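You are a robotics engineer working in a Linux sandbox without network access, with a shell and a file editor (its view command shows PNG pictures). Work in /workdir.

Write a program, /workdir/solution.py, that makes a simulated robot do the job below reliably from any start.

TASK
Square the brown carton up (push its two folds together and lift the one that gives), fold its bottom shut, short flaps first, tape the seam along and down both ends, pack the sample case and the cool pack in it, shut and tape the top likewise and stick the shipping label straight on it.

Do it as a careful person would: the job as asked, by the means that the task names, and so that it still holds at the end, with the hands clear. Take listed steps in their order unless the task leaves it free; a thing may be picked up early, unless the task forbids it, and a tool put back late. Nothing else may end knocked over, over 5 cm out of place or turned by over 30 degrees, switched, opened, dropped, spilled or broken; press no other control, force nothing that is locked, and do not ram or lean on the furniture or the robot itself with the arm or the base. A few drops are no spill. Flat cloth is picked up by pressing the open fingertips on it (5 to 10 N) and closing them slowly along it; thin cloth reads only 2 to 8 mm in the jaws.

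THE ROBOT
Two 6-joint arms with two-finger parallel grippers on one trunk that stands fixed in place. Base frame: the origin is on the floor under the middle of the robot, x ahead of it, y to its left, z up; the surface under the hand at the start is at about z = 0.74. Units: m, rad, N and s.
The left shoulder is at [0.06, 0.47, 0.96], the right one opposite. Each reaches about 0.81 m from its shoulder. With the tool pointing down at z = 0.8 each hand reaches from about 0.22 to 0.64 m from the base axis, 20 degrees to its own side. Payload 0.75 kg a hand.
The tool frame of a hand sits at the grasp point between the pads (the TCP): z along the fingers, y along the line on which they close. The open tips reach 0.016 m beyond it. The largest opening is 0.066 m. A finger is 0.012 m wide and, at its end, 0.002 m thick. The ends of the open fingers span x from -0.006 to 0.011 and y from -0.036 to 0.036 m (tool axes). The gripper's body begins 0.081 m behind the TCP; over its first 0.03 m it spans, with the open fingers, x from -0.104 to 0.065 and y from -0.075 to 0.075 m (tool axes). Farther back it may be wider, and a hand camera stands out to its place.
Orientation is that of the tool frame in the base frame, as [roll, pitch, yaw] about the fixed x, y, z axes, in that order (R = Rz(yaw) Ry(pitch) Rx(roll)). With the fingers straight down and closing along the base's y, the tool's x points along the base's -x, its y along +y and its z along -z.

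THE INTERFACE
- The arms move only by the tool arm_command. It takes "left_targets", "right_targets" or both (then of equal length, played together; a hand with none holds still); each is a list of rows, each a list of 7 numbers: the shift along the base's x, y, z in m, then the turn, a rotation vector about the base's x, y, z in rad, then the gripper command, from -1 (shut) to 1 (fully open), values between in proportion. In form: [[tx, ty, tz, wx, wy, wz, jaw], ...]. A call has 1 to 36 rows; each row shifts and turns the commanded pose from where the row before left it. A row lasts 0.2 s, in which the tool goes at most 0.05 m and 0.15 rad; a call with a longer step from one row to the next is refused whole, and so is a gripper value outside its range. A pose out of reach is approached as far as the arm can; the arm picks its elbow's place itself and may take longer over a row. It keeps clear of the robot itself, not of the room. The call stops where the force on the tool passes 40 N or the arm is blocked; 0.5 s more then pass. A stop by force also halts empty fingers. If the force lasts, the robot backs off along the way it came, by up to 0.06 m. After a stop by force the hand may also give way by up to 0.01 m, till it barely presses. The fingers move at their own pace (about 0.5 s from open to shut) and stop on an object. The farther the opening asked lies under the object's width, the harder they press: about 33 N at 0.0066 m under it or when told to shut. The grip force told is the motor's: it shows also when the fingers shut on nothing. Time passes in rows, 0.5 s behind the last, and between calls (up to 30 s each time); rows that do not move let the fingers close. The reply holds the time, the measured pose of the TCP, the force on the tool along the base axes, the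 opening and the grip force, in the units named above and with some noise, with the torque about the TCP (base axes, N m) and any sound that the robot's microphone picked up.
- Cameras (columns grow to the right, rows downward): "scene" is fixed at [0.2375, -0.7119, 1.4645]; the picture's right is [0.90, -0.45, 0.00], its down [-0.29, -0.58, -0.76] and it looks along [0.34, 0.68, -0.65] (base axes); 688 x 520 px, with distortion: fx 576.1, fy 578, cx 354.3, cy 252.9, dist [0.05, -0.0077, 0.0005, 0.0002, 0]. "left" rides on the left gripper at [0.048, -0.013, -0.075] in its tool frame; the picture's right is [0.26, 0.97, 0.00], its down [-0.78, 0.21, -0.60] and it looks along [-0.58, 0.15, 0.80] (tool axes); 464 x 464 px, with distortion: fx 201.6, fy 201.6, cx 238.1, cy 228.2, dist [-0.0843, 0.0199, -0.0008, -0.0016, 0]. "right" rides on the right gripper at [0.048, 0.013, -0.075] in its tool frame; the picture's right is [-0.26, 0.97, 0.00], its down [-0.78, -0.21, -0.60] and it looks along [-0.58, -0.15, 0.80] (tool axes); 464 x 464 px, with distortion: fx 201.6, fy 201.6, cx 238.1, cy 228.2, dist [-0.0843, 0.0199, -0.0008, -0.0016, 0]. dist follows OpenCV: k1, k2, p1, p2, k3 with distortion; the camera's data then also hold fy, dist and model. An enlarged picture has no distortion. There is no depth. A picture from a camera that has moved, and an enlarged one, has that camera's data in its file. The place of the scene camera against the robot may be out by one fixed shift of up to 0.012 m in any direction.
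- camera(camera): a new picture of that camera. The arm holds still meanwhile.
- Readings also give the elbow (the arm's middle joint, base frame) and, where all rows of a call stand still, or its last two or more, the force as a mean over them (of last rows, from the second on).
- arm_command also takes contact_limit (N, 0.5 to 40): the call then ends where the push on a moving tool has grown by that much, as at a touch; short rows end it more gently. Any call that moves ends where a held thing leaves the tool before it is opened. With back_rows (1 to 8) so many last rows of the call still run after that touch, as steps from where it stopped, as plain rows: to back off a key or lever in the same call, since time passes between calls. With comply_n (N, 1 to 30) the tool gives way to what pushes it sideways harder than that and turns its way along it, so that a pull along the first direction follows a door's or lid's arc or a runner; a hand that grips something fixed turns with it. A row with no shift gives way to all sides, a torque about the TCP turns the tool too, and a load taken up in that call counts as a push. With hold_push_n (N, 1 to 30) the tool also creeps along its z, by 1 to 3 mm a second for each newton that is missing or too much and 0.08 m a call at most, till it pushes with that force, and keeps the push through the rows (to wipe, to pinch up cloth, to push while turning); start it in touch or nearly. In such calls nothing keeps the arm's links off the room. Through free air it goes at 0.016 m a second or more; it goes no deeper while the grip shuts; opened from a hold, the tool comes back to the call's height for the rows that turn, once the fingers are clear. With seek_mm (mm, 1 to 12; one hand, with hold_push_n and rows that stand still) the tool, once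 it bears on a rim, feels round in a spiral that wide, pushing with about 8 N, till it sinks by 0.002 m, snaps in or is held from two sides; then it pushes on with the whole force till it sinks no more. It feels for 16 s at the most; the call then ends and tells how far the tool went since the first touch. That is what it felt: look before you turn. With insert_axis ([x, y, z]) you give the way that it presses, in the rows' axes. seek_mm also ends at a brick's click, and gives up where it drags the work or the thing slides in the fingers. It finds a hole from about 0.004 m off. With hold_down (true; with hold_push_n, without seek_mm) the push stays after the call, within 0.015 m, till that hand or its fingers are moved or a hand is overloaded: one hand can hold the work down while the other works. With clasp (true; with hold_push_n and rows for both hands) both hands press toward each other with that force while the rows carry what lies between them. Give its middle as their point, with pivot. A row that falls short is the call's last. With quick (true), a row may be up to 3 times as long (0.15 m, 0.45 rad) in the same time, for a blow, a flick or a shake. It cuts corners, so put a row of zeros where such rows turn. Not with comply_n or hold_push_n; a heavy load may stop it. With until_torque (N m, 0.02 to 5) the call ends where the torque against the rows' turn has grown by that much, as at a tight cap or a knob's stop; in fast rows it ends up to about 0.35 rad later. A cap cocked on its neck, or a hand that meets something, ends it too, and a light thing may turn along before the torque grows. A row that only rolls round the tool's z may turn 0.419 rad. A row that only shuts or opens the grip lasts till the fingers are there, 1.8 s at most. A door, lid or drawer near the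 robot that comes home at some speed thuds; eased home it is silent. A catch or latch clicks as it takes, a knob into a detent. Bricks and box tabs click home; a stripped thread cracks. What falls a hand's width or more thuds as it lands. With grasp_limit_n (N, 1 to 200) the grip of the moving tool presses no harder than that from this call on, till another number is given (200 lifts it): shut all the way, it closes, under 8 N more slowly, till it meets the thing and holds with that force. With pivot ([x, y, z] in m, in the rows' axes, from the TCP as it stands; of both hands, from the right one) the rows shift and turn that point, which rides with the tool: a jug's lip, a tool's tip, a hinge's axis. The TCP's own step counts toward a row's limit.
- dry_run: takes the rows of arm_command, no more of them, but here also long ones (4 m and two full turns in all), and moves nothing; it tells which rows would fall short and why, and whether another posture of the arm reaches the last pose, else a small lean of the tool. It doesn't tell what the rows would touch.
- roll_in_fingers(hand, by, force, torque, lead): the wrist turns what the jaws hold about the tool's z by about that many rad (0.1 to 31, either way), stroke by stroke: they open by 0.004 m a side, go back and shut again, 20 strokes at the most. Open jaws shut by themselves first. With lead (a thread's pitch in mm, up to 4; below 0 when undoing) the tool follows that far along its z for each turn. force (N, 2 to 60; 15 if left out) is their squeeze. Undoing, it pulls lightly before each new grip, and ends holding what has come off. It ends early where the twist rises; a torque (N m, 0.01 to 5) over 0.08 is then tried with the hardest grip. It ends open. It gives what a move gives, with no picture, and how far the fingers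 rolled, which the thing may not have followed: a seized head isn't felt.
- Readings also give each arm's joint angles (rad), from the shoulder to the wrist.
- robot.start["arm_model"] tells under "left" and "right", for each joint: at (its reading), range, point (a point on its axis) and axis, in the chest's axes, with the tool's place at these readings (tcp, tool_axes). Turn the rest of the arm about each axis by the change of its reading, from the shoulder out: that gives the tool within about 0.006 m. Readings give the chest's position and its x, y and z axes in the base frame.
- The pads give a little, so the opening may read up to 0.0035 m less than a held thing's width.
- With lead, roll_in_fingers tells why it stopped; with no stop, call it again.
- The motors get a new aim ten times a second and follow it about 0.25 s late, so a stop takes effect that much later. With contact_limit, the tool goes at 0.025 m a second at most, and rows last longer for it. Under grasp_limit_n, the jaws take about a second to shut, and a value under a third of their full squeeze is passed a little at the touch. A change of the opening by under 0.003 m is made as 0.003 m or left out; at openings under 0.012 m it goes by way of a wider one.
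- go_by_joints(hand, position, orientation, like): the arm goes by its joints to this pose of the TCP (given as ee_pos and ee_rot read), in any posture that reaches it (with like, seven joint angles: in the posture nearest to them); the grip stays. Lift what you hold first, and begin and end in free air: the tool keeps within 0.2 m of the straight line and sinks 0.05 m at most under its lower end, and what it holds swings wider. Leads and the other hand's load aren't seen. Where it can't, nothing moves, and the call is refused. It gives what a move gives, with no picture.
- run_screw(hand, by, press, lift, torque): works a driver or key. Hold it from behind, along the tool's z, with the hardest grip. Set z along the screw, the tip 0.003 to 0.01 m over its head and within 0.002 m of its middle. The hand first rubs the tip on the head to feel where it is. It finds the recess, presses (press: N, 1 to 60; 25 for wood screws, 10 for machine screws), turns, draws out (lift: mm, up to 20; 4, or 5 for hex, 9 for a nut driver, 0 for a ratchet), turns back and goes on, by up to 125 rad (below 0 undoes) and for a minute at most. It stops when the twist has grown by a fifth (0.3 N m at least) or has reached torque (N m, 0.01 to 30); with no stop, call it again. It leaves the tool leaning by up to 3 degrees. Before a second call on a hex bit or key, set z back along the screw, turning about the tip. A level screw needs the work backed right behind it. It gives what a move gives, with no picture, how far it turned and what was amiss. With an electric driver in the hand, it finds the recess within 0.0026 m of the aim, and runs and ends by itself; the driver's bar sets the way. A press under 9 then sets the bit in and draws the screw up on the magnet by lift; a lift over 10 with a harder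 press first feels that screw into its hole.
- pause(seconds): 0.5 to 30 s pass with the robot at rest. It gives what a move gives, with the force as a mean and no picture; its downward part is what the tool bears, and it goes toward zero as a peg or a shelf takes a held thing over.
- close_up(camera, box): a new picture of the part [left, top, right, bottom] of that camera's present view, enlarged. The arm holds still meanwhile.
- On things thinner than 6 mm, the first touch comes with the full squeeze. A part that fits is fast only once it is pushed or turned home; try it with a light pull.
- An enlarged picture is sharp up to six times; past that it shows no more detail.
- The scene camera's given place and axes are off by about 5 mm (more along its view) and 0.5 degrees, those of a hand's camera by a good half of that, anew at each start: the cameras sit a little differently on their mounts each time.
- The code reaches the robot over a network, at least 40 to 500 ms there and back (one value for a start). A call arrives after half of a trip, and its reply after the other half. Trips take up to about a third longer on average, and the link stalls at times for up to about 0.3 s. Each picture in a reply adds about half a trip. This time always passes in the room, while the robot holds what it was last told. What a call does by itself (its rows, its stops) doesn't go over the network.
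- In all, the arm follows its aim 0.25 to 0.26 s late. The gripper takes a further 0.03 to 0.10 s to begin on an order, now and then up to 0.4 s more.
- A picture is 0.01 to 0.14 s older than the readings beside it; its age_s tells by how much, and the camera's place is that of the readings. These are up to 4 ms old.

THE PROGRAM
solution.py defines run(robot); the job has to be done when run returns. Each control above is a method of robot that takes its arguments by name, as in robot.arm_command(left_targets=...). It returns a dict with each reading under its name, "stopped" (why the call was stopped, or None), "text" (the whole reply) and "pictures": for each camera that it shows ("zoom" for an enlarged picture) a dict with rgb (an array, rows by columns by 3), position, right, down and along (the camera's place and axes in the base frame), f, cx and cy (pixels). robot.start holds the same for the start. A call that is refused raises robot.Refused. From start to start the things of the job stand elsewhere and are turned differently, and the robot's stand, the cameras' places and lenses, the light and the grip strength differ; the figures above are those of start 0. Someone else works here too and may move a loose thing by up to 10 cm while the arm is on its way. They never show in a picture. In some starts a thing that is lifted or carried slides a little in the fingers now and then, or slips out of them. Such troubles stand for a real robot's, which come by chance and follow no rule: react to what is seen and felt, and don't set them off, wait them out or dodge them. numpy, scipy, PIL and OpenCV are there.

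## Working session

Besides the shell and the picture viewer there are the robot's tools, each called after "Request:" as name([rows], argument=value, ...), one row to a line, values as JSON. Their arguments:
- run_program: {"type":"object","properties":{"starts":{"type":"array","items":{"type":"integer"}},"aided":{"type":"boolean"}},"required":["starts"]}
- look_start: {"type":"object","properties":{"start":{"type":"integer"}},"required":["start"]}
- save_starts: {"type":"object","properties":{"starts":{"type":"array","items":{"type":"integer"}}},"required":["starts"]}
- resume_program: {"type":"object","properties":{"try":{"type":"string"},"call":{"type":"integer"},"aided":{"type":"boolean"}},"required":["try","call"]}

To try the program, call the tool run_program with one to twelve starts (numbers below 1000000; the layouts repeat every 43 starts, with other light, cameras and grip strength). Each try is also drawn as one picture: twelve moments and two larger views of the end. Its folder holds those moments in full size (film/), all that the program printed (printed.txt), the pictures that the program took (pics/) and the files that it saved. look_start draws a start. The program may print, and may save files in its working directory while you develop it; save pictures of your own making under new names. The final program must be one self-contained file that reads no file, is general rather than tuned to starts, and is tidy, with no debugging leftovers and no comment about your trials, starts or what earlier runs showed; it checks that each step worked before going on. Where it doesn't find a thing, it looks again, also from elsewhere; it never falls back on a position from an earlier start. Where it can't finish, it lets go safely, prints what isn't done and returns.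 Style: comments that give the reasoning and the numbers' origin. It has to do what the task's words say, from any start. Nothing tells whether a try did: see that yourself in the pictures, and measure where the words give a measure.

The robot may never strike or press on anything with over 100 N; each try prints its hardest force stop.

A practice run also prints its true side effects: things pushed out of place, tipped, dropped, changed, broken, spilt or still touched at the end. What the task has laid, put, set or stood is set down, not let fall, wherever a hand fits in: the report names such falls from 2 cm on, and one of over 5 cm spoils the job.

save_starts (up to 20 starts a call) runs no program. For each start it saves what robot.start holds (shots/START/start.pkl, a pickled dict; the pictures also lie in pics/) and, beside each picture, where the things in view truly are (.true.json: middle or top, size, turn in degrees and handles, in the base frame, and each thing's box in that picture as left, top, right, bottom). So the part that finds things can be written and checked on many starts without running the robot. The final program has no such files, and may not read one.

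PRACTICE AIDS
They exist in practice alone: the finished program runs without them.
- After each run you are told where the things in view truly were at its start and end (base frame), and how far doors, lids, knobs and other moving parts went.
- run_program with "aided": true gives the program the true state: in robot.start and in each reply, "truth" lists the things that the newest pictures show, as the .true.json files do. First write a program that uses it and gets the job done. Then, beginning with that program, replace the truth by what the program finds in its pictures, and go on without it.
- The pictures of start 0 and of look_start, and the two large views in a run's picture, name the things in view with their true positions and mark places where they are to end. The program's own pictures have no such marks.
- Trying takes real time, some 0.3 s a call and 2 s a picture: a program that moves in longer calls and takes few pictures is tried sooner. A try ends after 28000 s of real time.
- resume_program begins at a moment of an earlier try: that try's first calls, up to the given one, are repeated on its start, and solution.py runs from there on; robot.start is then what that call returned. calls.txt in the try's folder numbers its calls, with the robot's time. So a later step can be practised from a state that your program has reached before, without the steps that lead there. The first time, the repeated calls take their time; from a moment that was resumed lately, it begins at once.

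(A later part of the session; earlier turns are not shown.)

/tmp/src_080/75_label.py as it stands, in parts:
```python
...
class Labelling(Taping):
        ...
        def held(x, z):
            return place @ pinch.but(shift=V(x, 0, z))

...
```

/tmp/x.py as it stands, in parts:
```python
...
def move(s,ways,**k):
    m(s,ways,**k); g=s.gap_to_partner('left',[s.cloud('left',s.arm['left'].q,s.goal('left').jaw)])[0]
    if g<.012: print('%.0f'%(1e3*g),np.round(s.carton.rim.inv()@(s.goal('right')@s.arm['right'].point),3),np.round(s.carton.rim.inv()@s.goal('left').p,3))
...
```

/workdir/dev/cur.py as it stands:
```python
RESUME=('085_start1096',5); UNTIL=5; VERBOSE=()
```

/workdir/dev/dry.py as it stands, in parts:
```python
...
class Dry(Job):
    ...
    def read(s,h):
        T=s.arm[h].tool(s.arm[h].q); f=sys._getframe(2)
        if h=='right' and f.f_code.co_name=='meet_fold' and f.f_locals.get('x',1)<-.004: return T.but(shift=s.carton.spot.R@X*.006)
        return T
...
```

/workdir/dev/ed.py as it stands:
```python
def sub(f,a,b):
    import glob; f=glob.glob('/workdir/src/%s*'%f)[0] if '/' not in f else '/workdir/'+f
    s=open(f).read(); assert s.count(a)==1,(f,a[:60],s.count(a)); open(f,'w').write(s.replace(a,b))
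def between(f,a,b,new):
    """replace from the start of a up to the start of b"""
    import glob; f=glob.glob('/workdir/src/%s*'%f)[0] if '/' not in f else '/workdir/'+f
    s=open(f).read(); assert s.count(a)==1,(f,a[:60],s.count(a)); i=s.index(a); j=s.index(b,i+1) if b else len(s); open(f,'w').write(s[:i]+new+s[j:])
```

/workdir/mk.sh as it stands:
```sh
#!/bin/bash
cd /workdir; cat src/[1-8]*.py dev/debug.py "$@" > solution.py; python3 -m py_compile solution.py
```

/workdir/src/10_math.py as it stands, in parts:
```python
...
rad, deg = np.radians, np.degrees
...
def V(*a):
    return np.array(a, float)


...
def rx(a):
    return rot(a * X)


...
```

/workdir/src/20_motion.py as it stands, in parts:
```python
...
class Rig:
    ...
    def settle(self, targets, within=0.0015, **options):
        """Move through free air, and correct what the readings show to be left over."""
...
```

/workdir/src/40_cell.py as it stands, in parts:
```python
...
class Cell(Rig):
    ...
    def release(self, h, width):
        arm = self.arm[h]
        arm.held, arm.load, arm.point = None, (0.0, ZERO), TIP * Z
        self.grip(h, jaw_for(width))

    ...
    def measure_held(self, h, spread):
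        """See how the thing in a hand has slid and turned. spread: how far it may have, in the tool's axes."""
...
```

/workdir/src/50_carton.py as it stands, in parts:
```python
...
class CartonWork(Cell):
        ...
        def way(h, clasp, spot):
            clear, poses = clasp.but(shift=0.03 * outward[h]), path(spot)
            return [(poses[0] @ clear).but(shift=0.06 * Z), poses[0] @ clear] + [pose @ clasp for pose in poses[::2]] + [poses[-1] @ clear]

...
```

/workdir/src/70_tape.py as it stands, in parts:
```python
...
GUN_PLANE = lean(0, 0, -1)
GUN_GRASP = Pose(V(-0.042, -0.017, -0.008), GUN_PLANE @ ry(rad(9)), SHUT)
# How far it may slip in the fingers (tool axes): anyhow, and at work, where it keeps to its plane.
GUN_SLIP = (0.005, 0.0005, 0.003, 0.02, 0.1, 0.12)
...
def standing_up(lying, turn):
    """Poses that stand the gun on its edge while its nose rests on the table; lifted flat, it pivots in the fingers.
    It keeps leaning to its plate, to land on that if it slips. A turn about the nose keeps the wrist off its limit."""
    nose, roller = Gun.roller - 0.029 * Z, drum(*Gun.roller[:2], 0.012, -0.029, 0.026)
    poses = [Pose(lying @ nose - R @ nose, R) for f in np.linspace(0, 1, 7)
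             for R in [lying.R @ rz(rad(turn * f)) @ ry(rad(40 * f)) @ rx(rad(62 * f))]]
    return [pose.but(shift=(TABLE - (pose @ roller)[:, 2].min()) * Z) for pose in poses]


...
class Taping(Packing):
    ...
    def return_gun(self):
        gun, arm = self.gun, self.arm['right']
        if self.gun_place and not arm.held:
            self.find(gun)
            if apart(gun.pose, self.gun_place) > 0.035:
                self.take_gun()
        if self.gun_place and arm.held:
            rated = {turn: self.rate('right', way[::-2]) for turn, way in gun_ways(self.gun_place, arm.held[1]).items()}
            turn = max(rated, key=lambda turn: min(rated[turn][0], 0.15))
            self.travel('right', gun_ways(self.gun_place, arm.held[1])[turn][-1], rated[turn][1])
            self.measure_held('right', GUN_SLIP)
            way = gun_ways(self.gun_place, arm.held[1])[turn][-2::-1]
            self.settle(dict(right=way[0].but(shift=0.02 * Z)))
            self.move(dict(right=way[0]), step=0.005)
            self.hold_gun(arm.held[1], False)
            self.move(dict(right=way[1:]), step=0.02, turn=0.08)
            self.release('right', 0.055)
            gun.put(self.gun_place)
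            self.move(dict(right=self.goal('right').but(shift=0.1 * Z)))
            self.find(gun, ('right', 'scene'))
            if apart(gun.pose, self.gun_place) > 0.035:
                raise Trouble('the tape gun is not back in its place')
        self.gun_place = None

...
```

```bash
cd /workdir && cat src/40_cell.py src/85_job.py src/90_run.py dev/debug.py; cat dev/g1.py
```

```text
# ---------------------------------------------------------------- finding things and getting to them

CAMERAS = ('scene',) + HANDS
CAMERA = V(0.048, 0, -0.075)
# Outermost points of the gripper's body in tool axes: finger rail, the block opposite the camera, camera, wrist.
BODY = V(*[(x, s * y, z) for s in (-1, 1) for x, y, z in (
    (0.02, 0.075, -0.081), (-0.02, 0.075, -0.081), (0, 0.075, -0.111), (-0.104, 0.025, -0.081), (-0.06, 0.025, -0.081),
    (-0.104, 0.025, -0.13), (0.065, 0.025, -0.065), (0.065, 0.025, -0.11), (0.03, 0.035, -0.15), (-0.03, 0.035, -0.15))])
FOREARM_RADIUS = 0.04
# Boxes (pose, half size) that are always there: the table, the trunk and the arms' feet on it. The robot's own parts
# include the 2 cm that it keeps off them, as dry_run shows.
ROOM = [(placed(0.72, 0, 0.24, 0), V(0.5, 1, 0.5)), (placed(-0.02, 0, 0.41, 0), V(0.222, 0.7, 0.415))] + [
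    (placed(0.06, y, 0.83, 0), V(*half)) for y in (-0.47, 0.47) for half in ((0.135, 0.1, 0.025), (0.108, 0.085, 0.09))]
# Ways of looking at something, unlike each other: tilt, azimuth from the arm's own direction, roll (degrees).
GAZES = [(35, -45, 180), (20, 0, 90), (40, 45, 180), (30, 0, -90), (45, 0, 180), (40, -40, 120), (40, 40, -120),
         (10, 0, 180), (55, 0, 180), (50, -30, 0), (50, 30, 0)]
SWEEP = [V(x, y, TABLE) for y in (-0.1, 0.2, -0.45) for x in (0.55, 0.35)]
ROOMY = 0.25            # a margin this wide, in rad of a joint or in tenths of a metre, is as good as any


def gaze(target, distance, R):
    """The tool pose whose camera looks along R's z at the target, in the part of the picture beyond the fingers."""
    tool = R @ ry(rad(16))
    return Pose(target - distance * R[:, 2] - tool @ CAMERA, tool, OPEN)


HOME = {h: gaze(V(0.38, y, TABLE), 0.4, lean(25, azimuth, -1)) for h, y, azimuth in (('left', 0.09, -50), ('right', -0.27, 50))}


def leaflet(foot):
    """The room that the leaflet may take up, leaning back from a line along the table."""
    return Pose(V(foot, -0.25, TABLE), ry(rad(26))) @ placed(0.1, 0, 0.15, 0), V(0.1, 0.35, 0.15)


def other(h):
    return HANDS[1 - HANDS.index(h)]


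def apart(a, b):
    """How far the rim of a thing as large as the carton has moved between two poses."""
    return norm(a.p - b.p) + 0.1 * norm(rotvec(a.R @ b.R.T))


class Cell(Rig):
    """The robot with its cameras, and what it knows of the things on the table."""

    def __init__(self, robot):
        super().__init__(robot)
        self.optics = Optics(self.arm, {h: self.raw(h).inv() @ given_pose(robot.start['pictures'][h]) for h in HANDS})
        self.carton, self.gun, self.label = Carton('carton'), Gun('tape gun'), FedLabel('shipping label')
        self.pack = Item('cool pack', 'blue', (0.14, 0.052, 0.034), 0.006)
        self.case = Item('sample case', 'orange', (0.13, 0.052, 0.054), 0.0025)
        self.things = [self.carton, self.pack, self.case, self.gun, self.label]
        self.fixtures = ROOM + [leaflet(0.6)]
        self.edge, self.gazes = 0.2, 0

    # ---- keeping clear

    def cloud(self, h, q, jaw, tips=True):
        """Points on the arm and on what it holds, with the room that each needs around it."""
        arm = self.arm[h]
        half, (_, joints, _) = (jaw + 1) * 0.0165, arm.chain(q)
        points = [BODY, [(x, s * (half + y), z) for s in (-1, 1) for x, y, z in (
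            (-0.015, 0.028, -0.06), (0.035, 0.028, -0.06), (-0.012, 0.018, -0.03), (0.02, 0.018, -0.03), (0.004, 0, TIP))[:4 + tips]]]
        if arm.held and tips:
            thing, grasp = arm.held
            points += [grasp.inv() @ block(V(*middle), V(*size)) for middle, size in thing.boxes]
        points = arm.tool(q) @ np.vstack(points)
        forearm = joints[3] + np.linspace(0, 0.8, 5)[:, None] * (joints[2] - joints[3])
        return np.vstack([points, forearm]), np.r_[np.zeros(len(points)), np.full(5, FOREARM_RADIUS)]

    def gaps(self, clouds, skip=()):
        """For each cloud, its distance from the room and from the things that are not skipped."""
        skip = list(skip) + [arm.held[0] for arm in self.arm.values() if arm.held]
        boxes = self.fixtures + [box for thing in self.things if thing.seen and thing not in skip for box in thing.bounds()]
        points, radii = map(np.array, zip(*clouds))
        beyond = np.array([np.abs((points - pose.p) @ pose.R) - half for pose, half in boxes])
        return (np.linalg.norm(np.maximum(beyond, 0), axis=-1) + np.minimum(beyond.max(-1), 0) - radii).min(axis=(0, 2))

    def gap_to_partner(self, h, clouds):
        """For each cloud, its distance from the other arm, less the 2 cm that the robot keeps between them."""
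        partner = self.arm[other(h)]
        points, radii = self.cloud(partner.name, partner.q, partner.goal.jaw)
        return V(*[(cdist(p, points) - r[:, None] - radii).min() - 0.02 for p, r in clouds])

    def rate(self, h, way, skip=(), bend=None):
        """The least margin along a way, and the joint angles to begin it in. Only the fingertips, what they hold
        and the skipped things may touch anything. bend, 1 or -1, is the way the wrist has to be bent; it is not
        flipped while the hand holds something."""
        arm, way = self.arm[h], dense(way)
        first, bend = arm.solve(way[0]), np.sign(arm.q[4]) if arm.held else bend
        qs, margin = max((arm.follow(way, q) for q in (first, flipped(first)) if bend in (None, np.sign(q[4]))),
                         key=lambda t: min(t[1], ROOMY) - 0.02 * (t[0][0, 4] * arm.q[4] < 0))
        jaws = [arm.goal.jaw if pose.jaw is None else pose.jaw for pose in way]
        gap = self.gaps([self.cloud(h, q, jaw, tips=False) for q, jaw in zip(qs, jaws)], skip).min()
        return min(margin, 10 * gap, ROOMY), qs[0]

    def travel(self, h, pose, q=None):
        """Go to a pose in free air by the first of some routes that keeps clear of everything."""
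        arm = self.arm[h]
        q = self.rate(h, [pose])[1] if q is None else q
        jaw = arm.goal.jaw if pose.jaw is None else pose.jaw
        home, best = arm.solve(HOME[h]), (-np.inf, None)

        def rising(q, steps):
            return [q] + [np.clip(arm.solve(arm.tool(q).but(shift=0.05 * k * Z), q), Q_LOW + 0.1, Q_HIGH - 0.1) for k in range(1, steps + 1)]

        # By way of home a long thing would swing round and pivot in the fingers.
        vias = [[]] + [[via] for via in (home, flipped(home)) if not arm.held or arm.held[0] is not self.gun and via[4] * q[4] > 0]
        for via, (up, down) in product(vias, sorted(product((0, 1, 2, 4), (0, 1, 3)), key=sum)):
            stops = rising(arm.q, up) + via + rising(q, down)[::-1]
            qs = [arm.q] + [a + (b - a) * k / n for a, b in zip(stops, stops[1:])
                            for n in [int(np.abs(b - a).max() / 0.08) + 1] for k in range(1, n + 1)]
            clouds = [self.cloud(h, w, jaw) for w in qs]
            gaps = np.minimum(self.gaps(clouds), self.gap_to_partner(h, clouds))
            # Close to its ends a route need be no clearer than they are.
            along = np.r_[0, np.cumsum([np.abs(b[0] - a[0]).max() for a, b in zip(clouds, clouds[1:])])]
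            # Where the wrist flips, the robot picks its own way.
            needed = np.where(np.abs(np.array(qs)[:, 4]) < 0.25, 0.05, 0.025)
            needed = np.minimum(needed, np.minimum(gaps[0] + 0.1 * along, gaps[-1] + 0.1 * (along[-1] - along))) - 0.004
            best = max(best, ((gaps - needed).min(), qs), key=lambda t: t[0])
            if best[0] >= 0:
                break
        if best[0] < -0.025:
            raise Trouble('there is no free way for the %s hand' % h)
        self.swing(h, best[1][1:], jaw)
        self.trim(h)

    def rest(self, *hands):
        for h in hands:
            if apart(self.goal(h), HOME[h]) > 0.03 and not self.arm[h].held:
                self.travel(h, HOME[h])

    def let_go(self):
        """Stop pushing and draw back; the right hand first, as the left one may be holding the carton for it."""
        for h in HANDS[::-1]:
            arm = self.arm[h]
            if arm.held and self.width(h) < arm.held[0].thickness - 0.006:
                self.release(h, 0.066)
            if apart(self.goal(h), HOME[h]) > 0.03:
                here = self.read(h).but(jaw=SHUT if arm.held else jaw_for(min(0.066, self.width(h) + 0.02)))
                with suppress(Trouble):
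                    self.move({h: [here, here.but(shift=0.13 * Z if arm.held else -0.05 * here.R[:, 2])]}, step=0.012)
                self.trim(h)
        self.rest(*HANDS[::-1])

    # ---- holding

    def hold(self, h, thing, grasp, weight=2.0, middle=ZERO, point=ZERO):
        """From now on the hand's moves allow for the thing's weight and bulk, and it pushes with that point of it."""
        arm = self.arm[h]
        arm.held, arm.load, arm.point = (thing, grasp), (weight, grasp.inv() @ middle), grasp.inv() @ point

    def release(self, h, width):
        arm = self.arm[h]
        arm.held, arm.load, arm.point = None, (0.0, ZERO), TIP * Z
        self.grip(h, jaw_for(width))

    def check_grip(self, h, thing):
        if not -0.006 < self.width(h) - thing.thickness < 0.004:
            self.release(h, 0.066)
            raise Trouble('the %s is not in the %s hand' % (thing.name, h))

    def measure_held(self, h, spread):
        """See how the thing in a hand has slid and turned. spread: how far it may have, in the tool's axes."""
        arm, view = self.arm[h], self.view(h)
        thing, grasp = arm.held
        self.check_grip(h, thing)
        view.blank(fingers(view.carrier, self.width(h)))
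        # The gun's roll is left out: it is too like the card behind it.
        for pitch in (0, 2, -2, 4, -4):
            fit = Fit(lambda d: thing.shape_at(view.carrier @ nudged(d) @ grasp.inv())[:2], V(0, 0, 0, 0, pitch * spread[4], 0),
                      spread, [view], (40, 30, 20, 12, 8, 5, 3, 3), in_hand=True)
            if fit.share >= 0.5:
                arm.held, arm.point = (thing, grasp @ nudged(fit.x).inv()), nudged(fit.x) @ arm.point
                return True
        return False

    # ---- looking

    def view(self, name):
        return View(self.optics, name, self.call('camera', camera=name)['pictures'][name])

    def view_from_elsewhere(self, h, target, distance=0.3):
        """A picture of the target from the next place that the hand can get to, or None."""
        bearing = deg(np.arctan2(*(target - self.arm[h].shoulder)[1::-1]))
        for _ in GAZES:
            tilt, azimuth, roll = GAZES[self.gazes % len(GAZES)]
            pose = gaze(target, distance, lean(tilt, bearing + azimuth) @ rz(rad(roll)))
            margin, q = self.rate(h, [pose])
            self.gazes += 1
            cloud = self.cloud(h, q, OPEN)
            if margin > 0.15 and cloud[0][:, 2].min() > TABLE + 0.11 and self.gaps([cloud]) > 0.03 and self.gap_to_partner(h, [cloud]) > 0.06:
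                self.travel(h, pose, q)
                return self.view(h)
        return None

    def measure(self, thing, views, reaches=(20, 12, 8, 5, 3, 3), least=0):
        """Fit a thing to the pictures, where it is expected or else wherever it shows. Tells the share of its
        outline that was met, or 0 if it was not found."""
        def guesses():
            yield from [thing.x] * thing.seen
            yield from search(thing.shape, thing.x, views, thing.x[2] + thing.turns)

        for guess in guesses():
            fit = Fit(thing.shape, guess, thing.loose, views, reaches)
            if fit.share >= max(least, thing.least_share) and fit.met >= 30 and fit.spread[2] < rad(2.5):
                thing.x, thing.seen = fit.x, True
                self.optics.learn(fit)
                return fit.share
        return 0

    def look(self, thing, cameras=CAMERAS):
        return self.measure(thing, [self.view(name) for name in cameras])

    def find(self, thing, cameras=CAMERAS):
        """Look from where the cameras are, then from around the thing's last place, then all over the table.
        Tells if the first look was enough."""
        if self.look(thing, cameras):
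            return True
        for target in [thing.pose.p] * 2 * thing.seen + SWEEP:
            views = []
            for h in HANDS:
                if not self.arm[h].held:
                    views.append(self.view_from_elsewhere(h, target))
                    self.rest(h)
            views = [view for view in views if view] + [self.view('scene')]
            if self.measure(thing, views) or any(self.measure(thing, [view], least=0.85) for view in views[:-1]):
                return False
        raise Trouble('the %s is not to be found' % thing.name)

    def confirm(self, thing, cameras=CAMERAS):
        """A last look just before touching a thing, as someone may have moved it while the hand was on its way."""
        before = thing.pose
        if self.look(thing, cameras) and apart(before, thing.pose) > 0.015:
            raise Trouble('the %s has been moved' % thing.name)

    def survey(self):
        """Find everything. The flat carton, seen by each hand in several postures, shows the cameras' faults."""
        for _ in range(3):
            self.rest(*HANDS)
            views = [self.view(name) for name in CAMERAS]
            rough = (30, 30, 20, 12, 8, 5, 3, 3)
            if not any(self.measure(self.carton, [view], rough) for view in views):
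                self.find(self.carton)
            for h in HANDS:
                own = list(filter(None, [self.view_from_elsewhere(h, self.carton.pose.p) for _ in range(3)]))
                self.rest(h)
                views += own
                # The fingers in the picture show where the camera sits on the hand.
                eye = self.optics.eye[h]
                eye.mount = eye.told
                shifts = [Fit(lambda x: fingers(view.carrier.but(shift=view.carrier.R @ x), self.width(h)), ZERO, [0.003] * 3,
                              [view], (12, 8, 5, 3, 3), in_hand=True).x for view in views if view.eye is eye]
                eye.mount = eye.told.but(shift=-np.median(shifts, 0))
            self.optics.forget()
            if self.measure(self.carton, views, rough):
                break
        else:
            raise Trouble('the pictures of the carton do not agree')
        for thing in self.things[1:]:
            if not self.measure(thing, views):
                self.find(thing)
        self.edge = table_edge(views)
        self.furnish()

    def furnish(self):
        """The tray lies under the two items, and the leaflet stands behind the line of the label feeder."""
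        tray = placed(*(self.pack.x[:2] + self.case.x[:2]) / 2, TABLE, self.case.x[2]), V(0.09, 0.11, 0.016)
        self.fixtures = ROOM + [leaflet(max(0.61, self.label.x[0])), tray]

    def on_table(self, spot, inside=0.095):
        """A spot, moved away from the robot if that is needed to have it so far inside the table's edge."""
        return spot.but(shift=max(0, self.edge + inside - spot.p[0]) * X)
< truncated lines 275-284 >
...room enough, the earlier and the nearer ones are preferred.
                costs = [0.004 * k + 0.003 * np.abs(q - self.arm[h].q).max() - min(margin, 0.18) for k, (margin, q) in enumerate(rated.values())]
                chosen[h] = list(rated)[int(np.argmin(costs))]
                margin, q = rated[chosen[h]]
                if margin < -0.04:      # the boxes and the joints' ends are set with that much to spare
                    raise Trouble('the %s hand has no room to get at the %s' % (h, thing.name))
                if other(h) in options and other(h) not in chosen and self.gap_to_partner(h, [self.cloud(h, q, OPEN)]) < 0.02:
                    self.rest(other(h))
                self.travel(h, before @ ways[chosen[h]][0], q)
            if self.find(thing, cameras) and apart(before, origin()) < 0.02:
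                return chosen
        raise Trouble('the %s does not stay where it is seen' % thing.name)

    def fetch(self, h, thing, options):
        """Approach a thing that is to be carried off. Each choice has a way at the thing, in its axes, and a way
        where it is to go; the wrist has to be bent alike for both."""
        room = {(bend, choice): min(self.rate(h, [thing.pose @ pose for pose in here], [thing], bend)[0],
                                    self.rate(h, there, [thing, self.carton], bend)[0], 0.12)
                for bend in np.sign(self.arm[h].q[4]) * V(1, -1) for choice, (here, there) in options.items()}
        bend, best = max(room, key=room.get)
        if room[bend, best] < -0.04:
            raise Trouble('the %s hand has no room to bring the %s' % (h, thing.name))
        return self.approach(thing, lambda: thing.pose, (h, 'scene'), bend, **{h: {
            choice: here for choice, (here, _) in options.items() if room[bend, choice] > room[bend, best] - 0.02}})[h]


# ---------------------------------------------------------------- the job

class Job(Labelling):

    def steps(self):
        """Each step begins by seeing how things stand, so it can be taken again if it goes wrong."""
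        return [('find the things', self.survey),
                ('square the carton up', self.square),
                ('turn it bottom up', self.bottom_up),
                ("fold the bottom's short flaps", self.fold_bottom_ends),
                ("fold the bottom's long flaps", self.close_bottom),
                ('tape the bottom', self.tape_seam),
                ('lay the tape gun aside', self.return_gun),
                ('tip the carton on its end', partial(self.tip, 'end')),
                ('stand it upright', partial(self.tip, 'over')),
                ('open its top wide', self.open_top),
                ('pack the cool pack', partial(self.stow, self.pack, -0.015, 0.037, 18)),
                ('pack the sample case', partial(self.stow, self.case, -0.025, -0.028, -8)),
                ('fold the top shut', self.close_top),
                ('tape the top', self.tape_seam),
                ('put the tape gun back', self.return_gun),
                ('stick the label on', self.label_carton),
                ('take the hands away', partial(self.rest, *HANDS))]

    def recover(self):
        with suppress(Trouble):
            self.let_go()
            if self.carton.seen:
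                self.take_stock()

    def attempt(self, what, step):
        for _ in range(4):
            try:
                step()
                return True
            except Trouble as trouble:
                print('Could not %s: %s.' % (what, trouble))
                self.recover()
        return False

    def give_up(self):
        for step in (self.put_items_down, self.return_gun, self.let_go):
            with suppress(Trouble):
                step()


def run(robot):
    cv2.setNumThreads(1)
    job, undone = Job(robot), []
    steps = job.steps()
    for k, (what, step) in enumerate(steps):
        if not job.attempt(what, step):
            undone.append(what)
            # The work can go on with the gun out of its place, as long as it is out of the hand.
            if step != job.return_gun or job.arm['right'].held:
                job.give_up()
                undone += [what for what, _ in steps[k + 1:]]
                break
    print('Not done: %s.' % '; '.join(undone) if undone else 'The carton is packed, taped and labelled.')

# ======== debug harness
import sys, pickle, time, types, os, io, traceback
np.set_printoptions(precision=3, suppress=True, linewidth=200)
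_m=sys.modules.setdefault('sol',types.ModuleType('sol'))
def _register():
    for k,v in list(globals().items()):
        if isinstance(v,type) and k[0].isupper() and v.__module__==Pose.__module__ and k!='Rotation': setattr(_m,k,v)
    for v in list(vars(_m).values()):
        if isinstance(v,type): v.__module__='sol'
def mm(v): return re.sub(r' +',' ',str(np.round(np.asarray(v)*1e3).astype(int))).replace('[ ','[')
def ints(v): return re.sub(r' +',' ',str(np.round(np.asarray(v)).astype(int))).replace('[ ','[')
NAMES={'carton':'brown carton','tape gun':'red tape gun'}
class DJob(Job):
    verbose=False; moved=None
    def __init__(s,robot):
        s.n=0; s.T={}; s.fresh={}; s.npic=0; s.hist=[]; s.note(robot.start); super().__init__(robot)
    def note(s,r):
        if r.get('truth') is not None and (r.get('truth') or not s.fresh):
            s.fresh={t['name'].replace('brown carton ',''):t for t in r['truth']}; s.T.update(s.fresh)
    def state(s): return {k:v for k,v in s.__dict__.items() if k not in('robot','hist','verbose')}|{'reply':{k:v for k,v in s.reply.items() if k!='pictures'}}
    def call(s,name,**k):
        r=super().call(name,**k); s.n+=1; s.note(r)
        s.hist.append((s.n,name,k,{a:b for a,b in r.items() if a not in('pictures','truth')}))
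        if name in('camera','close_up'): s.npic+=1
        why=(r.get('stopped') or '')+' '.join(l for l in r['text'].split('\n') if 'out of reach' in l)
        if why and 'as was asked' not in why: print('  STOP',s.n,why[:160])
        for l in r['text'].split('\n'):
            if 'heard' in l and 'rip' not in l: print('  [%d]'%s.n,l[:100])
        return r
    def move(s,ways,*a,**k):
        r=super().move(ways,*a,**k)
        if s.verbose and k.get('step')!=.048: s.show('mv',['right'] if 'right' in ways and s.arm['right'].held else list(ways))
        return r
    def errors(s,thing):
        t=s.T.get(NAMES.get(thing.name,thing.name))
        if not t: return ''
        if thing is s.carton:
            if thing.stance=='tube': return 'e%s %.1f'%(mm(thing.x[:2]-t['centre'][:2]),deg(wrap(thing.x[2]-rad(t['yaw']))))+' | '+s.flaps()
            try: l,r=[V(*s.T[k+' wall']['centre']) for k in HANDS]
            except KeyError: return ''
            return 'e%s %.1f'%(mm(thing.pose.p-(l+r)/2),deg(wrap(thing.x[2]-np.arctan2(*(r-l)[1::-1]),np.pi)))+' | '+s.flaps()
        return 'e%s %.1f'%(mm(thing.pose.p-t['centre']),deg(wrap(thing.x[2]-rad(t['yaw']+90*(thing is s.label)),np.pi)))
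    def flaps(s):
        o=''
        for k,t in sorted(s.T.items()):
            if 'now' in t and abs(t['now'])>=1 and k not in ('right wall','left wall'): o+=''.join(w[0] for w in k.split()[:2])+':%d '%(t['now'] if k!='back wall' else 180-t['now'])
        return o
    def measure(s,thing,views,*a,**k):
        t=s.T.get(NAMES.get(thing.name,thing.name))
        if t and thing.seen and thing is not s.carton and norm(thing.x[:2]-t['centre'][:2])>.03: s.moved!=thing.name and setattr(s,'moved',thing.name) is None and print('  MOVED',thing.name,mm(V(*t['centre'][:2])-thing.x[:2]))
        x0=thing.x.copy(); was=thing.seen
        FITS.clear(); t0=time.process_time(); ok=super().measure(thing,views,*a,**k); f=FITS[-1] if FITS else None
        x=thing.x
        if ok and was and norm(x[:2]-x0[:2])>.03: print('  JUMP',thing.name,mm(x[:2]-x0[:2]))
        print('  [%d] %s %s %s'%(s.n,'saw' if ok else 'MISSED',thing.name,''.join(w.eye.name[0] for w in views)),' '.join('%.2f/%d'%(f.share,f.met) for f in FITS),
              (mm(x[:2])+' %.0f '%deg(x[2])+(ints(deg(x[3:8]))+' ' if thing is s.carton else '')+s.errors(thing)) if ok else '')
        LOOKS.append(pickle.dumps(dict(n=s.n,ok=ok,thing=thing,fit=f,pictures=[(w.eye.name,w.n,w.q) for w in views],optics=s.optics,T=s.T)))
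        return ok
    def view(s,name):
        w=super().view(name); w.n=s.n; return w
    def rate(s,h,way,skip=(),bend=None):
        r=super().rate(h,way,skip,bend); s.last_rate=getattr(s,'last_rate',[])[-30:]+[r[0]]; return r
    def approach(s,thing,origin,cameras=CAMERAS,bend=None,**o):
        c=super().approach(thing,origin,cameras,bend,**o)
        print('  approach',{h[0]:(k,int(100*s.rate(h,[origin()@p for p in o[h][k]],[thing],bend)[0])) for h,k in c.items()}); return c
    def roller(s):
        a=s.arm['right']; T=s.read('right'); G=T@a.held[1].inv(); K=s.carton.rim
        o='est%s s%.0f'%(mm(K.inv()@(G@Gun.roller)),deg(np.arctan2(G.R[0,0],-G.R[2,0])))
        g=s.fresh.get('red tape gun')
        try:
            c=V(*g['centre']); d=unit(V(*g['handles'][0])-c); w=-T.R[:,2]; w=unit(w-d*(w@d)); e=np.cross(w,d); u=-.984*d+.178*e; v=-.178*d-.984*e
            l,r=[V(*s.T[k+' wall']['centre']) for k in HANDS]; Kt=Pose((l+r)/2+HEIGHT/2*Z,K.R)
            o+=' true%s s%.0f'%(mm(Kt.inv()@(c+Gun.roller[0]*u+Gun.roller[1]*v)),deg(np.arctan2(u[0],-u[2])))
        except (KeyError,TypeError): pass
        return o+' T%.2f w%.0f'%(s.twist('right'),1e3*s.width('right'))
    def measure_held(s,h,*a,**k):
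        ok=super().measure_held(h,*a,**k); f=FITS[-1]; th,g=s.arm[h].held
        print('  [%d] held %.2f/%d d%s %s'%(s.n,f.share,f.met,mm(f.x[:3]),ints(deg(f.x[3:]))),s.roller() if th is s.gun else ''); return ok
    def roll_on_wall(s,*a):
        n=len(s.hist); r=super().roll_on_wall(*a); print('  [%d] WALL %.1f tw%.0f sh%s rips%d b%s'%(s.n,r[0],r[1],mm(r[2]),sum('rip' in l for x in s.hist[n:] for l in x[3]['text'].split('\n') if 'heard' in l),mm(s.bias)),s.roller()); return r
    def find_wall(s,*a):
        r=super().find_wall(*a); print('  [%d] FOUND idle%.2f'%(s.n,r),s.roller()); return r
    def recover(s):
        print('  RETRY',s.n,np.round(getattr(s,'last_rate',[])[-4:],2)); s.show(); s.pic(); v=s.verbose; s.verbose=False; super().recover(); s.verbose=v
    def pic(s,cam='scene'): return s.call('camera',camera=cam)['pictures'][cam]
    def zoom_at(s,p,half=0.2):
        c=SCENE[0]; d=np.asarray(p)-c['position']; z=d@c['along']
        u=c['cx']+c['f']*(d@c['right'])/z; v=c['cy']+c['f']*(d@c['down'])/z; w=half*c['f']/z
        try: s.call('close_up',camera='scene',box=[int(b) for b in (max(0,u-w*1.33),max(0,v-w),min(688,u+w*1.33),min(520,v+w))])
        except s.robot.Refused: pass
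    def show(s,tag='',hands=HANDS):
        o='  [%d] %s'%(s.n,tag)
        if hands==['right'] and s.arm['right'].held and s.arm['right'].held[0] is s.gun: return print(o,s.roller(),'rip'*s.heard('rip'))
        for h in hands:
            r=s.read(h); g=s.goal(h); o+=' |%s%s e%s F%s w%.0f'%(h[0],mm(r.p),mm(r.p-g.p),ints(s.reply[h+'_contact_force']),1e3*s.width(h))
        c=s.fresh.get('brown carton')
        print(o,('C%s y%d t%s '%(mm(c['centre']),c['yaw'],c['tilt'])+s.flaps()) if c else '')
FITS=[]; LOOKS=[]; SCENE=[]
_fit=Fit.__init__
def _init(self,*a,**k): _fit(self,*a,**k); FITS.append(self)
Fit.__init__=_init
RESUME=None; UNTIL=99; VERBOSE=(); SNAP=(6,7,8,11,12,14,16)
def extra(b):
    if UNTIL<99: return
    for h in HANDS:
        for k in range(2): b.view_from_elsewhere(h,b.carton.pose.p,.25)
        b.rest(h)
def run(robot):
    cv2.setNumThreads(1); sys.stdout=open('log.txt','w',buffering=1); _register(); states={}; first=0
    if RESUME:
        old=pickle.load(open(f'/workdir/runs/{RESUME[0]}/states.pkl','rb')); first=RESUME[1]
        states={k:v for k,v in old.items() if k=='scene' or k<first}; SCENE.append(old['scene'])
        b=DJob.__new__(DJob); b.__dict__.update(pickle.loads(old[first])); b.robot=robot; b.hist=[]; b.npic=0
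    else:
        b=DJob(robot); SCENE.append({k:v for k,v in robot.start['pictures']['scene'].items() if k!='rgb'})
    states['scene']=SCENE[0]; t0=time.time()
    try:
        for i,(what,step) in enumerate(b.steps()):
            if i<first: continue
            states[i]=pickle.dumps(b.state()); print('== %d %s (call %d, t %.0f, real %.0f)'%(i,what,b.n,b.reply['t'],time.time()-t0))
            if i>=UNTIL: break
            b.verbose=i in VERBOSE
            if not b.attempt(what,step) and (step!=b.return_gun or b.arm['right'].held): b.verbose=False; b.give_up(); raise Trouble('gave up')
            b.verbose=False
            if i in SNAP: b.zoom_at(b.carton.pose.p,.15)
        else:
            states[i+1]=pickle.dumps(b.state()); print('== %d ALL DONE (call %d, t %.0f, real %.0f)'%(i+1,b.n,b.reply['t'],time.time()-t0))
        extra(b)
    except Trouble as e:
        print('TROUBLE',b.n,e,np.round(getattr(b,'last_rate',[])[-6:],2)); b.show(); b.pic(); b.pic('left'); b.pic('right')
    except Exception: print('CRASH',traceback.format_exc()[-900:])
    finally:
        pickle.dump(b.hist,open('hist.pkl','wb')); pickle.dump(states,open('states.pkl','wb')); pickle.dump(LOOKS,open('looks.pkl','wb'))
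def extra(b):
    global GUN_GRASP
    gun=b.gun; b.rest(*HANDS)
    def tp():
        g=b.fresh.get('red tape gun'); T=b.read('right'); d=T.R.T@unit(V(*g['handles'][0])-g['centre'])
        return deg(np.arcsin(d[2]))
    for u,w,p in ((-.042,-.008,0),(-.042,-.008,9),(-.042,-.002,0),(-.042,.004,0),(-.042,-.002,9),(-.042,-.011,0),(-.042,-.004,-9),(-.035,-.004,0),(-.042,-.004,20)):
        G=Pose(V(u,-.017,w),GUN_PLANE@ry(rad(p)),SHUT); take=G.but(jaw=jaw_for(.05))
        try:
            b.find(gun,('right','scene'))
            b.travel('right',gun.pose@take.but(shift=.08*Z),b.rate('right',[gun.pose@take],[gun],1)[1]); b.find(gun,('right','scene'))
            L=gun.pose; b.settle(dict(right=L@take.but(shift=.04*Z))); b.ease('right',L@take); b.grip('right',SHUT); b.hold_gun(G,False); p0=tp()
            nose,roller=Gun.roller-0.029*Z,drum(*Gun.roller[:2],0.012,-0.029,0.026)
            def at(f,roll,z=0):
                R=L.R@rz(rad(-35*f))@ry(rad(40*f))@rx(rad(roll)); P=Pose(L@nose-R@nose,R); return P.but(shift=(TABLE+z-(P@roller)[:,2].min())*Z)@G
            b.move(dict(right=[at(f,74*f) for f in np.linspace(0,1,7)]),step=.02,turn=.08); o=['up %.0f'%(tp()-p0)]
            b.hold_gun(G,True)
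            for roll in (74,68,62,56,50,44,38,30):
                b.move(dict(right=at(1,roll,.03)),step=.02,turn=.08); o.append('%d:%.0f'%(roll,tp()-p0))
                if abs(tp()-p0)>7: break
            print('VAR',u,w,p,' '.join(o),'w%.1f'%(1e3*b.width('right')))
            b.move(dict(right=at(1,roll,.004)),step=.01); b.hold_gun(G,False)
            b.move(dict(right=[at(f,roll*f) for f in np.linspace(1,0,7)]),step=.02,turn=.08); b.release('right',.055)
            b.move(dict(right=b.goal('right').but(shift=.1*Z)))
        except Trouble as e: print('VAR',u,w,p,e); b.let_go()
```

```bash
cd /workdir && cat rs.sh tape.sh fail.sh st.sh; ./tape.sh 085 | cut -c1-200 | head -90
```

```text
#!/bin/bash
# rs.sh run step until [verbose steps]: build for a resume and print the call number
cd /workdir; R=$(basename runs/$1*); echo "RESUME=('$R',$2); UNTIL=$3; VERBOSE=($4,)" | sed 's/(,)/()/' > dev/cur.py; ./mk.sh dev/cur.py $5
grep -h "^== $2 " runs/$R/log.txt | tail -1; echo $R
#!/bin/bash
for r in runs/$1*; do echo -n "${r:5} g$(python3 -c "
import pickle
H=pickle.load(open('$r/hist.pkl','rb')); print(round(max(x[3].get('right_gripper_force',0) for x in H)))") "; awk '/^== (5|13) /{on=1; printf " || "} /^== (7|15) /{on=0} on&&/ held /{match($0,/d\[[^]]*\] \[[^]]*\]/); s=substr($0,RSTART,RLENGTH); gsub(/[d\[\]]/,"",s); split(s,a," "); printf "%d/%d/%d ",a[1],a[5],a[6]} on&&/WALL/{printf "W%s,%s ",$3,$4} on&&/Could/{printf "X "}' $r/log.txt; echo; done | cut -c1-330
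#!/bin/bash
# fail.sh RUN : overview of mishaps
for r in runs/$1*; do echo "# ${r:5} $(grep -E '^== ' $r/log.txt | tail -1 | cut -c1-60)"; awk '/^==/{s=$2} /Could|CRASH|STOP|MOVED|thud|TROUBLE|JUMP/{print " ",s,$0}' $r/log.txt | uniq | cut -c1-${2:-130} | head -${3:-14}; done
#!/bin/bash
# st.sh run_start step [from to]: the log of one step, compact
cd /workdir; awk -v a=$2 '/^==/{s=$2} s==a' runs/$1*/log.txt | sed -E 's/ w0| t90|[a-z][bt]:(89|90|91) |bw:(8[789]|9[01]) //g; s/^ +//' | sed -n "${3:-1},${4:-400}p" | cut -c1-${W:-130}
085_start1077 g34  || -6/1/0 -1/0/0 W5.1,tw12 -5/2/-1 0/0/1 W5.7,tw-15 -9/15/3  || -6/1/0 -6/3/0 W5.1,tw14 -4/2/-1 0/0/0 X -5/6/7 -6/3/1 0/0/0 W5.0,tw12 -4/2/-1 0/0/1 X -5/9/4 -9/13/1 X -1/3/0 -8/-1/1
085_start1079 g34  || -6/1/1 0/0/0 W5.0,tw12 -6/4/-2 2/1/1 W5.0,tw-10 -7/14/5  || -6/2/1 0/0/0 W5.0,tw12 -4/2/-2 0/0/1 W5.1,tw-14 -5/9/7 
085_start1085 g34  || -7/2/0 0/0/0 W5.0,tw9 -3/1/-1 0/0/1 W5.2,tw-14 -7/11/7  || -8/0/1 0/0/0 W5.0,tw10 -10/5/-2 -6/1/2 W4.9,tw-14 -4/4/9 
085_start1088 g25  || -5/2/0 -1/0/0 W4.9,tw18 -5/6/-1 0/0/1 W5.4,tw-20 -7/5/14 X -6/3/0 -7/18/1  || -5/3/0 -2/3/0 W4.9,tw18 -8/6/-2 3/1/2 W5.0,tw-21 -7/3/14 X -5/3/0 -4/6/0 
085_start1089 g33  || -5/2/0 -2/5/0 W5.0,tw15 -7/2/-2 2/0/1 W5.5,tw-18 -9/8/6  || -11/2/0 0/0/0 W5.2,tw14 -6/3/-1 0/0/1 W5.5,tw-15 -6/7/8 
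085_start1096 g21  || -16/21/1 -1/0/0 W4.0,tw28 -8/10/-1 X 2/-15/-6 -16/24/1 2/1/0 X 1/-22/-10 -16/28/2 X 0/0/0 0/0/0 0/0/0 X -17/24/2 1/1/0 
085_start1104 g24  || -7/2/0 -3/9/0 W5.0,tw21 -9/5/-2 X -4/9/3 X -10/19/1 2/0/0 W4.9,tw18 -2/11/-5 X 1/-22/5 X 
085_start1109 g30  || -11/10/2 0/1/0 W4.9,tw10 -3/2/-3 0/0/1 W5.1,tw-16 3/1/2  || -11/10/1 1/0/0 W5.0,tw9 -3/3/-2 -1/0/1 W5.3,tw-15 5/1/2 
```

```bash
cd /workdir && python3 - <<'E'
exec(open('/workdir/dev/ed.py').read())
sub('70',"V(-0.042, -0.017, -0.008)","V(-0.040, -0.017, -0.003)")
sub('70',"rx(rad(62 * f))","rx(rad(72 * f))")
sub('70',"""            self.move(dict(right=way[1:]), step=0.02, turn=0.08)
            self.release('right', 0.055)
""","""            self.move(dict(right=way[1:]), step=0.02, turn=0.08)
            # Relieved of its weight it comes straight in the fingers again, so it is looked at anew and slid home.
            self.measure_held('right', GUN_SLIP)
            self.settle(dict(right=self.gun_place @ arm.held[1]), 0.004, step=0.01, turn=0.06)
            self.release('right', 0.055)
""")
E
./rs.sh 085_start1096 5 7 5,6
```

```text
== 5 tape the bottom (call 200, t 348, real 351)
085_start1096
```

Request:
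resume_program(try="085_start1096", call=200, aided=true)

```text
start 1096: the program ran to its end; ended at 699 s after 241 calls; force stops 0; side effects: none; picture: runs/087_start1096/film.png
truly, at the start (base frame, m): brown carton middle [0.368, -0.186, 0.742], turned -82.0 degrees; sample case middle [0.37, 0.033, 0.771], turned -174.0 degrees; brown carton inside top [0.324, -0.192, 0.816], turned -82.0 degrees; cool pack middle [0.358, 0.137, 0.761], turned -174.0 degrees; shipping label middle [0.536, 0.033, 0.815], turned -81.0 degrees; cold goods tray middle [0.364, 0.085, 0.748], turned -174.0 degrees; brown carton back wall middle [0.388, -0.33, 0.751], turned to 178.0 degrees (shut 90.0, open 0.0); brown carton back top flap middle [0.475, -0.318, 0.751], turned to 0.0 degrees (shut 90.0, open 0.0); brown carton back bottom flap middle [0.301, -0.342, 0.751], turned to 0.0 degrees (shut 90.0, open 0.0); brown carton left bottom flap middle [0.281, -0.165, 0.748], turned to 0.0 degrees (shut 90.0, open 0.0); brown carton left wall middle [0.364, -0.154, 0.748], turned to 2.0 degrees (shut 90.0, open 0.0); brown carton front top flap middle [0.455, -0.174, 0.742], turned to 0.0 degrees (shut 90.0, open 0.0); brown carton front bottom flap middle [0.282, -0.198, 0.742], turned to 0.0 degrees (shut 90.0, open 0.0); brown carton left top flap middle [0.447, -0.143, 0.748], turned to 0.0 degrees (shut 90.0, open 0.0); red tape gun middle [0.386, -0.575, 0.769], turned -2.0 degrees; label feeder middle [0.562, 0.037, 0.777], turned -81.0 degrees
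truly, at the end (base frame, m): brown carton middle [0.407, -0.208, 0.864], turned 0.0 degrees; sample case middle [0.37, 0.034, 0.771], turned -173.0 degrees; brown carton inside top [0.406, -0.134, 0.909], turned 0.0 degrees; cool pack middle [0.358, 0.137, 0.761], turned -173.0 degrees; shipping label middle [0.536, 0.033, 0.815], turned -81.0 degrees; red tape gun middle [0.375, -0.572, 0.769], turned 2.0 degrees; brown carton back wall middle [0.412, -0.06, 0.864], turned to 92.6 degrees (shut 90.0, open 0.0); cold goods tray middle [0.364, 0.085, 0.748], turned -173.0 degrees; brown carton back bottom flap middle [0.412, -0.096, 0.914], turned to 90.4 degrees (shut 90.0, open 0.0); brown carton left bottom flap middle [0.339, -0.136, 0.909], turned to 92.9 degrees (shut 90.0, open 0.0); brown carton left wall middle [0.302, -0.134, 0.864], turned to 87.4 degrees (shut 90.0, open 0.0); brown carton right bottom flap middle [0.479, -0.132, 0.908], turned to 93.6 degrees (shut 90.0, open 0.0); brown carton front bottom flap middle [0.406, -0.171, 0.914], turned to 90.3 degrees (shut 90.0, open 0.0); label feeder middle [0.562, 0.037, 0.777], turned -81.0 degrees; brown carton left top flap middle [0.303, -0.135, 0.78], turned to 1.1 degrees (shut 90.0, open 0.0); brown carton front top flap middle [0.407, -0.208, 0.776], turned to -0.3 degrees (shut 90.0, open 0.0)
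truly, parts that move: brown carton back wall turns from 90 (shut) to 0 (open) degrees: 178 at the start, 92.6 to 178 on the way, 92.6 at the end; brown carton back top flap turns from 90 (shut) to 0 (open) degrees: 0 at the start, 0 to 1.3 on the way, 1.3 at the end; brown carton back bottom flap turns from 90 (shut) to 0 (open) degrees: 0 at the start, 0 to 90.4 on the way, 90.4 at the end; brown carton left bottom flap turns from 90 (shut) to 0 (open) degrees: 0 at the start, 0 to 93 on the way, 92.9 at the end; brown carton left wall turns from 90 (shut) to 0 (open) degrees: 2 at the start, 2 to 87.4 on the way, 87.4 at the end; brown carton front top flap turns from 90 (shut) to 0 (open) degrees: 0 at the start, -1.7 to 0.2 on the way, -0.3 at the end; brown carton front bottom flap turns from 90 (shut) to 0 (open) degrees: 0 at the start, 0 to 90.4 on the way, 90.3 at the end; brown carton left top flap turns from 90 (shut) to 0 (open) degrees: 0 at the start, 0 to 1.4 on the way, 1.1 at the end
```

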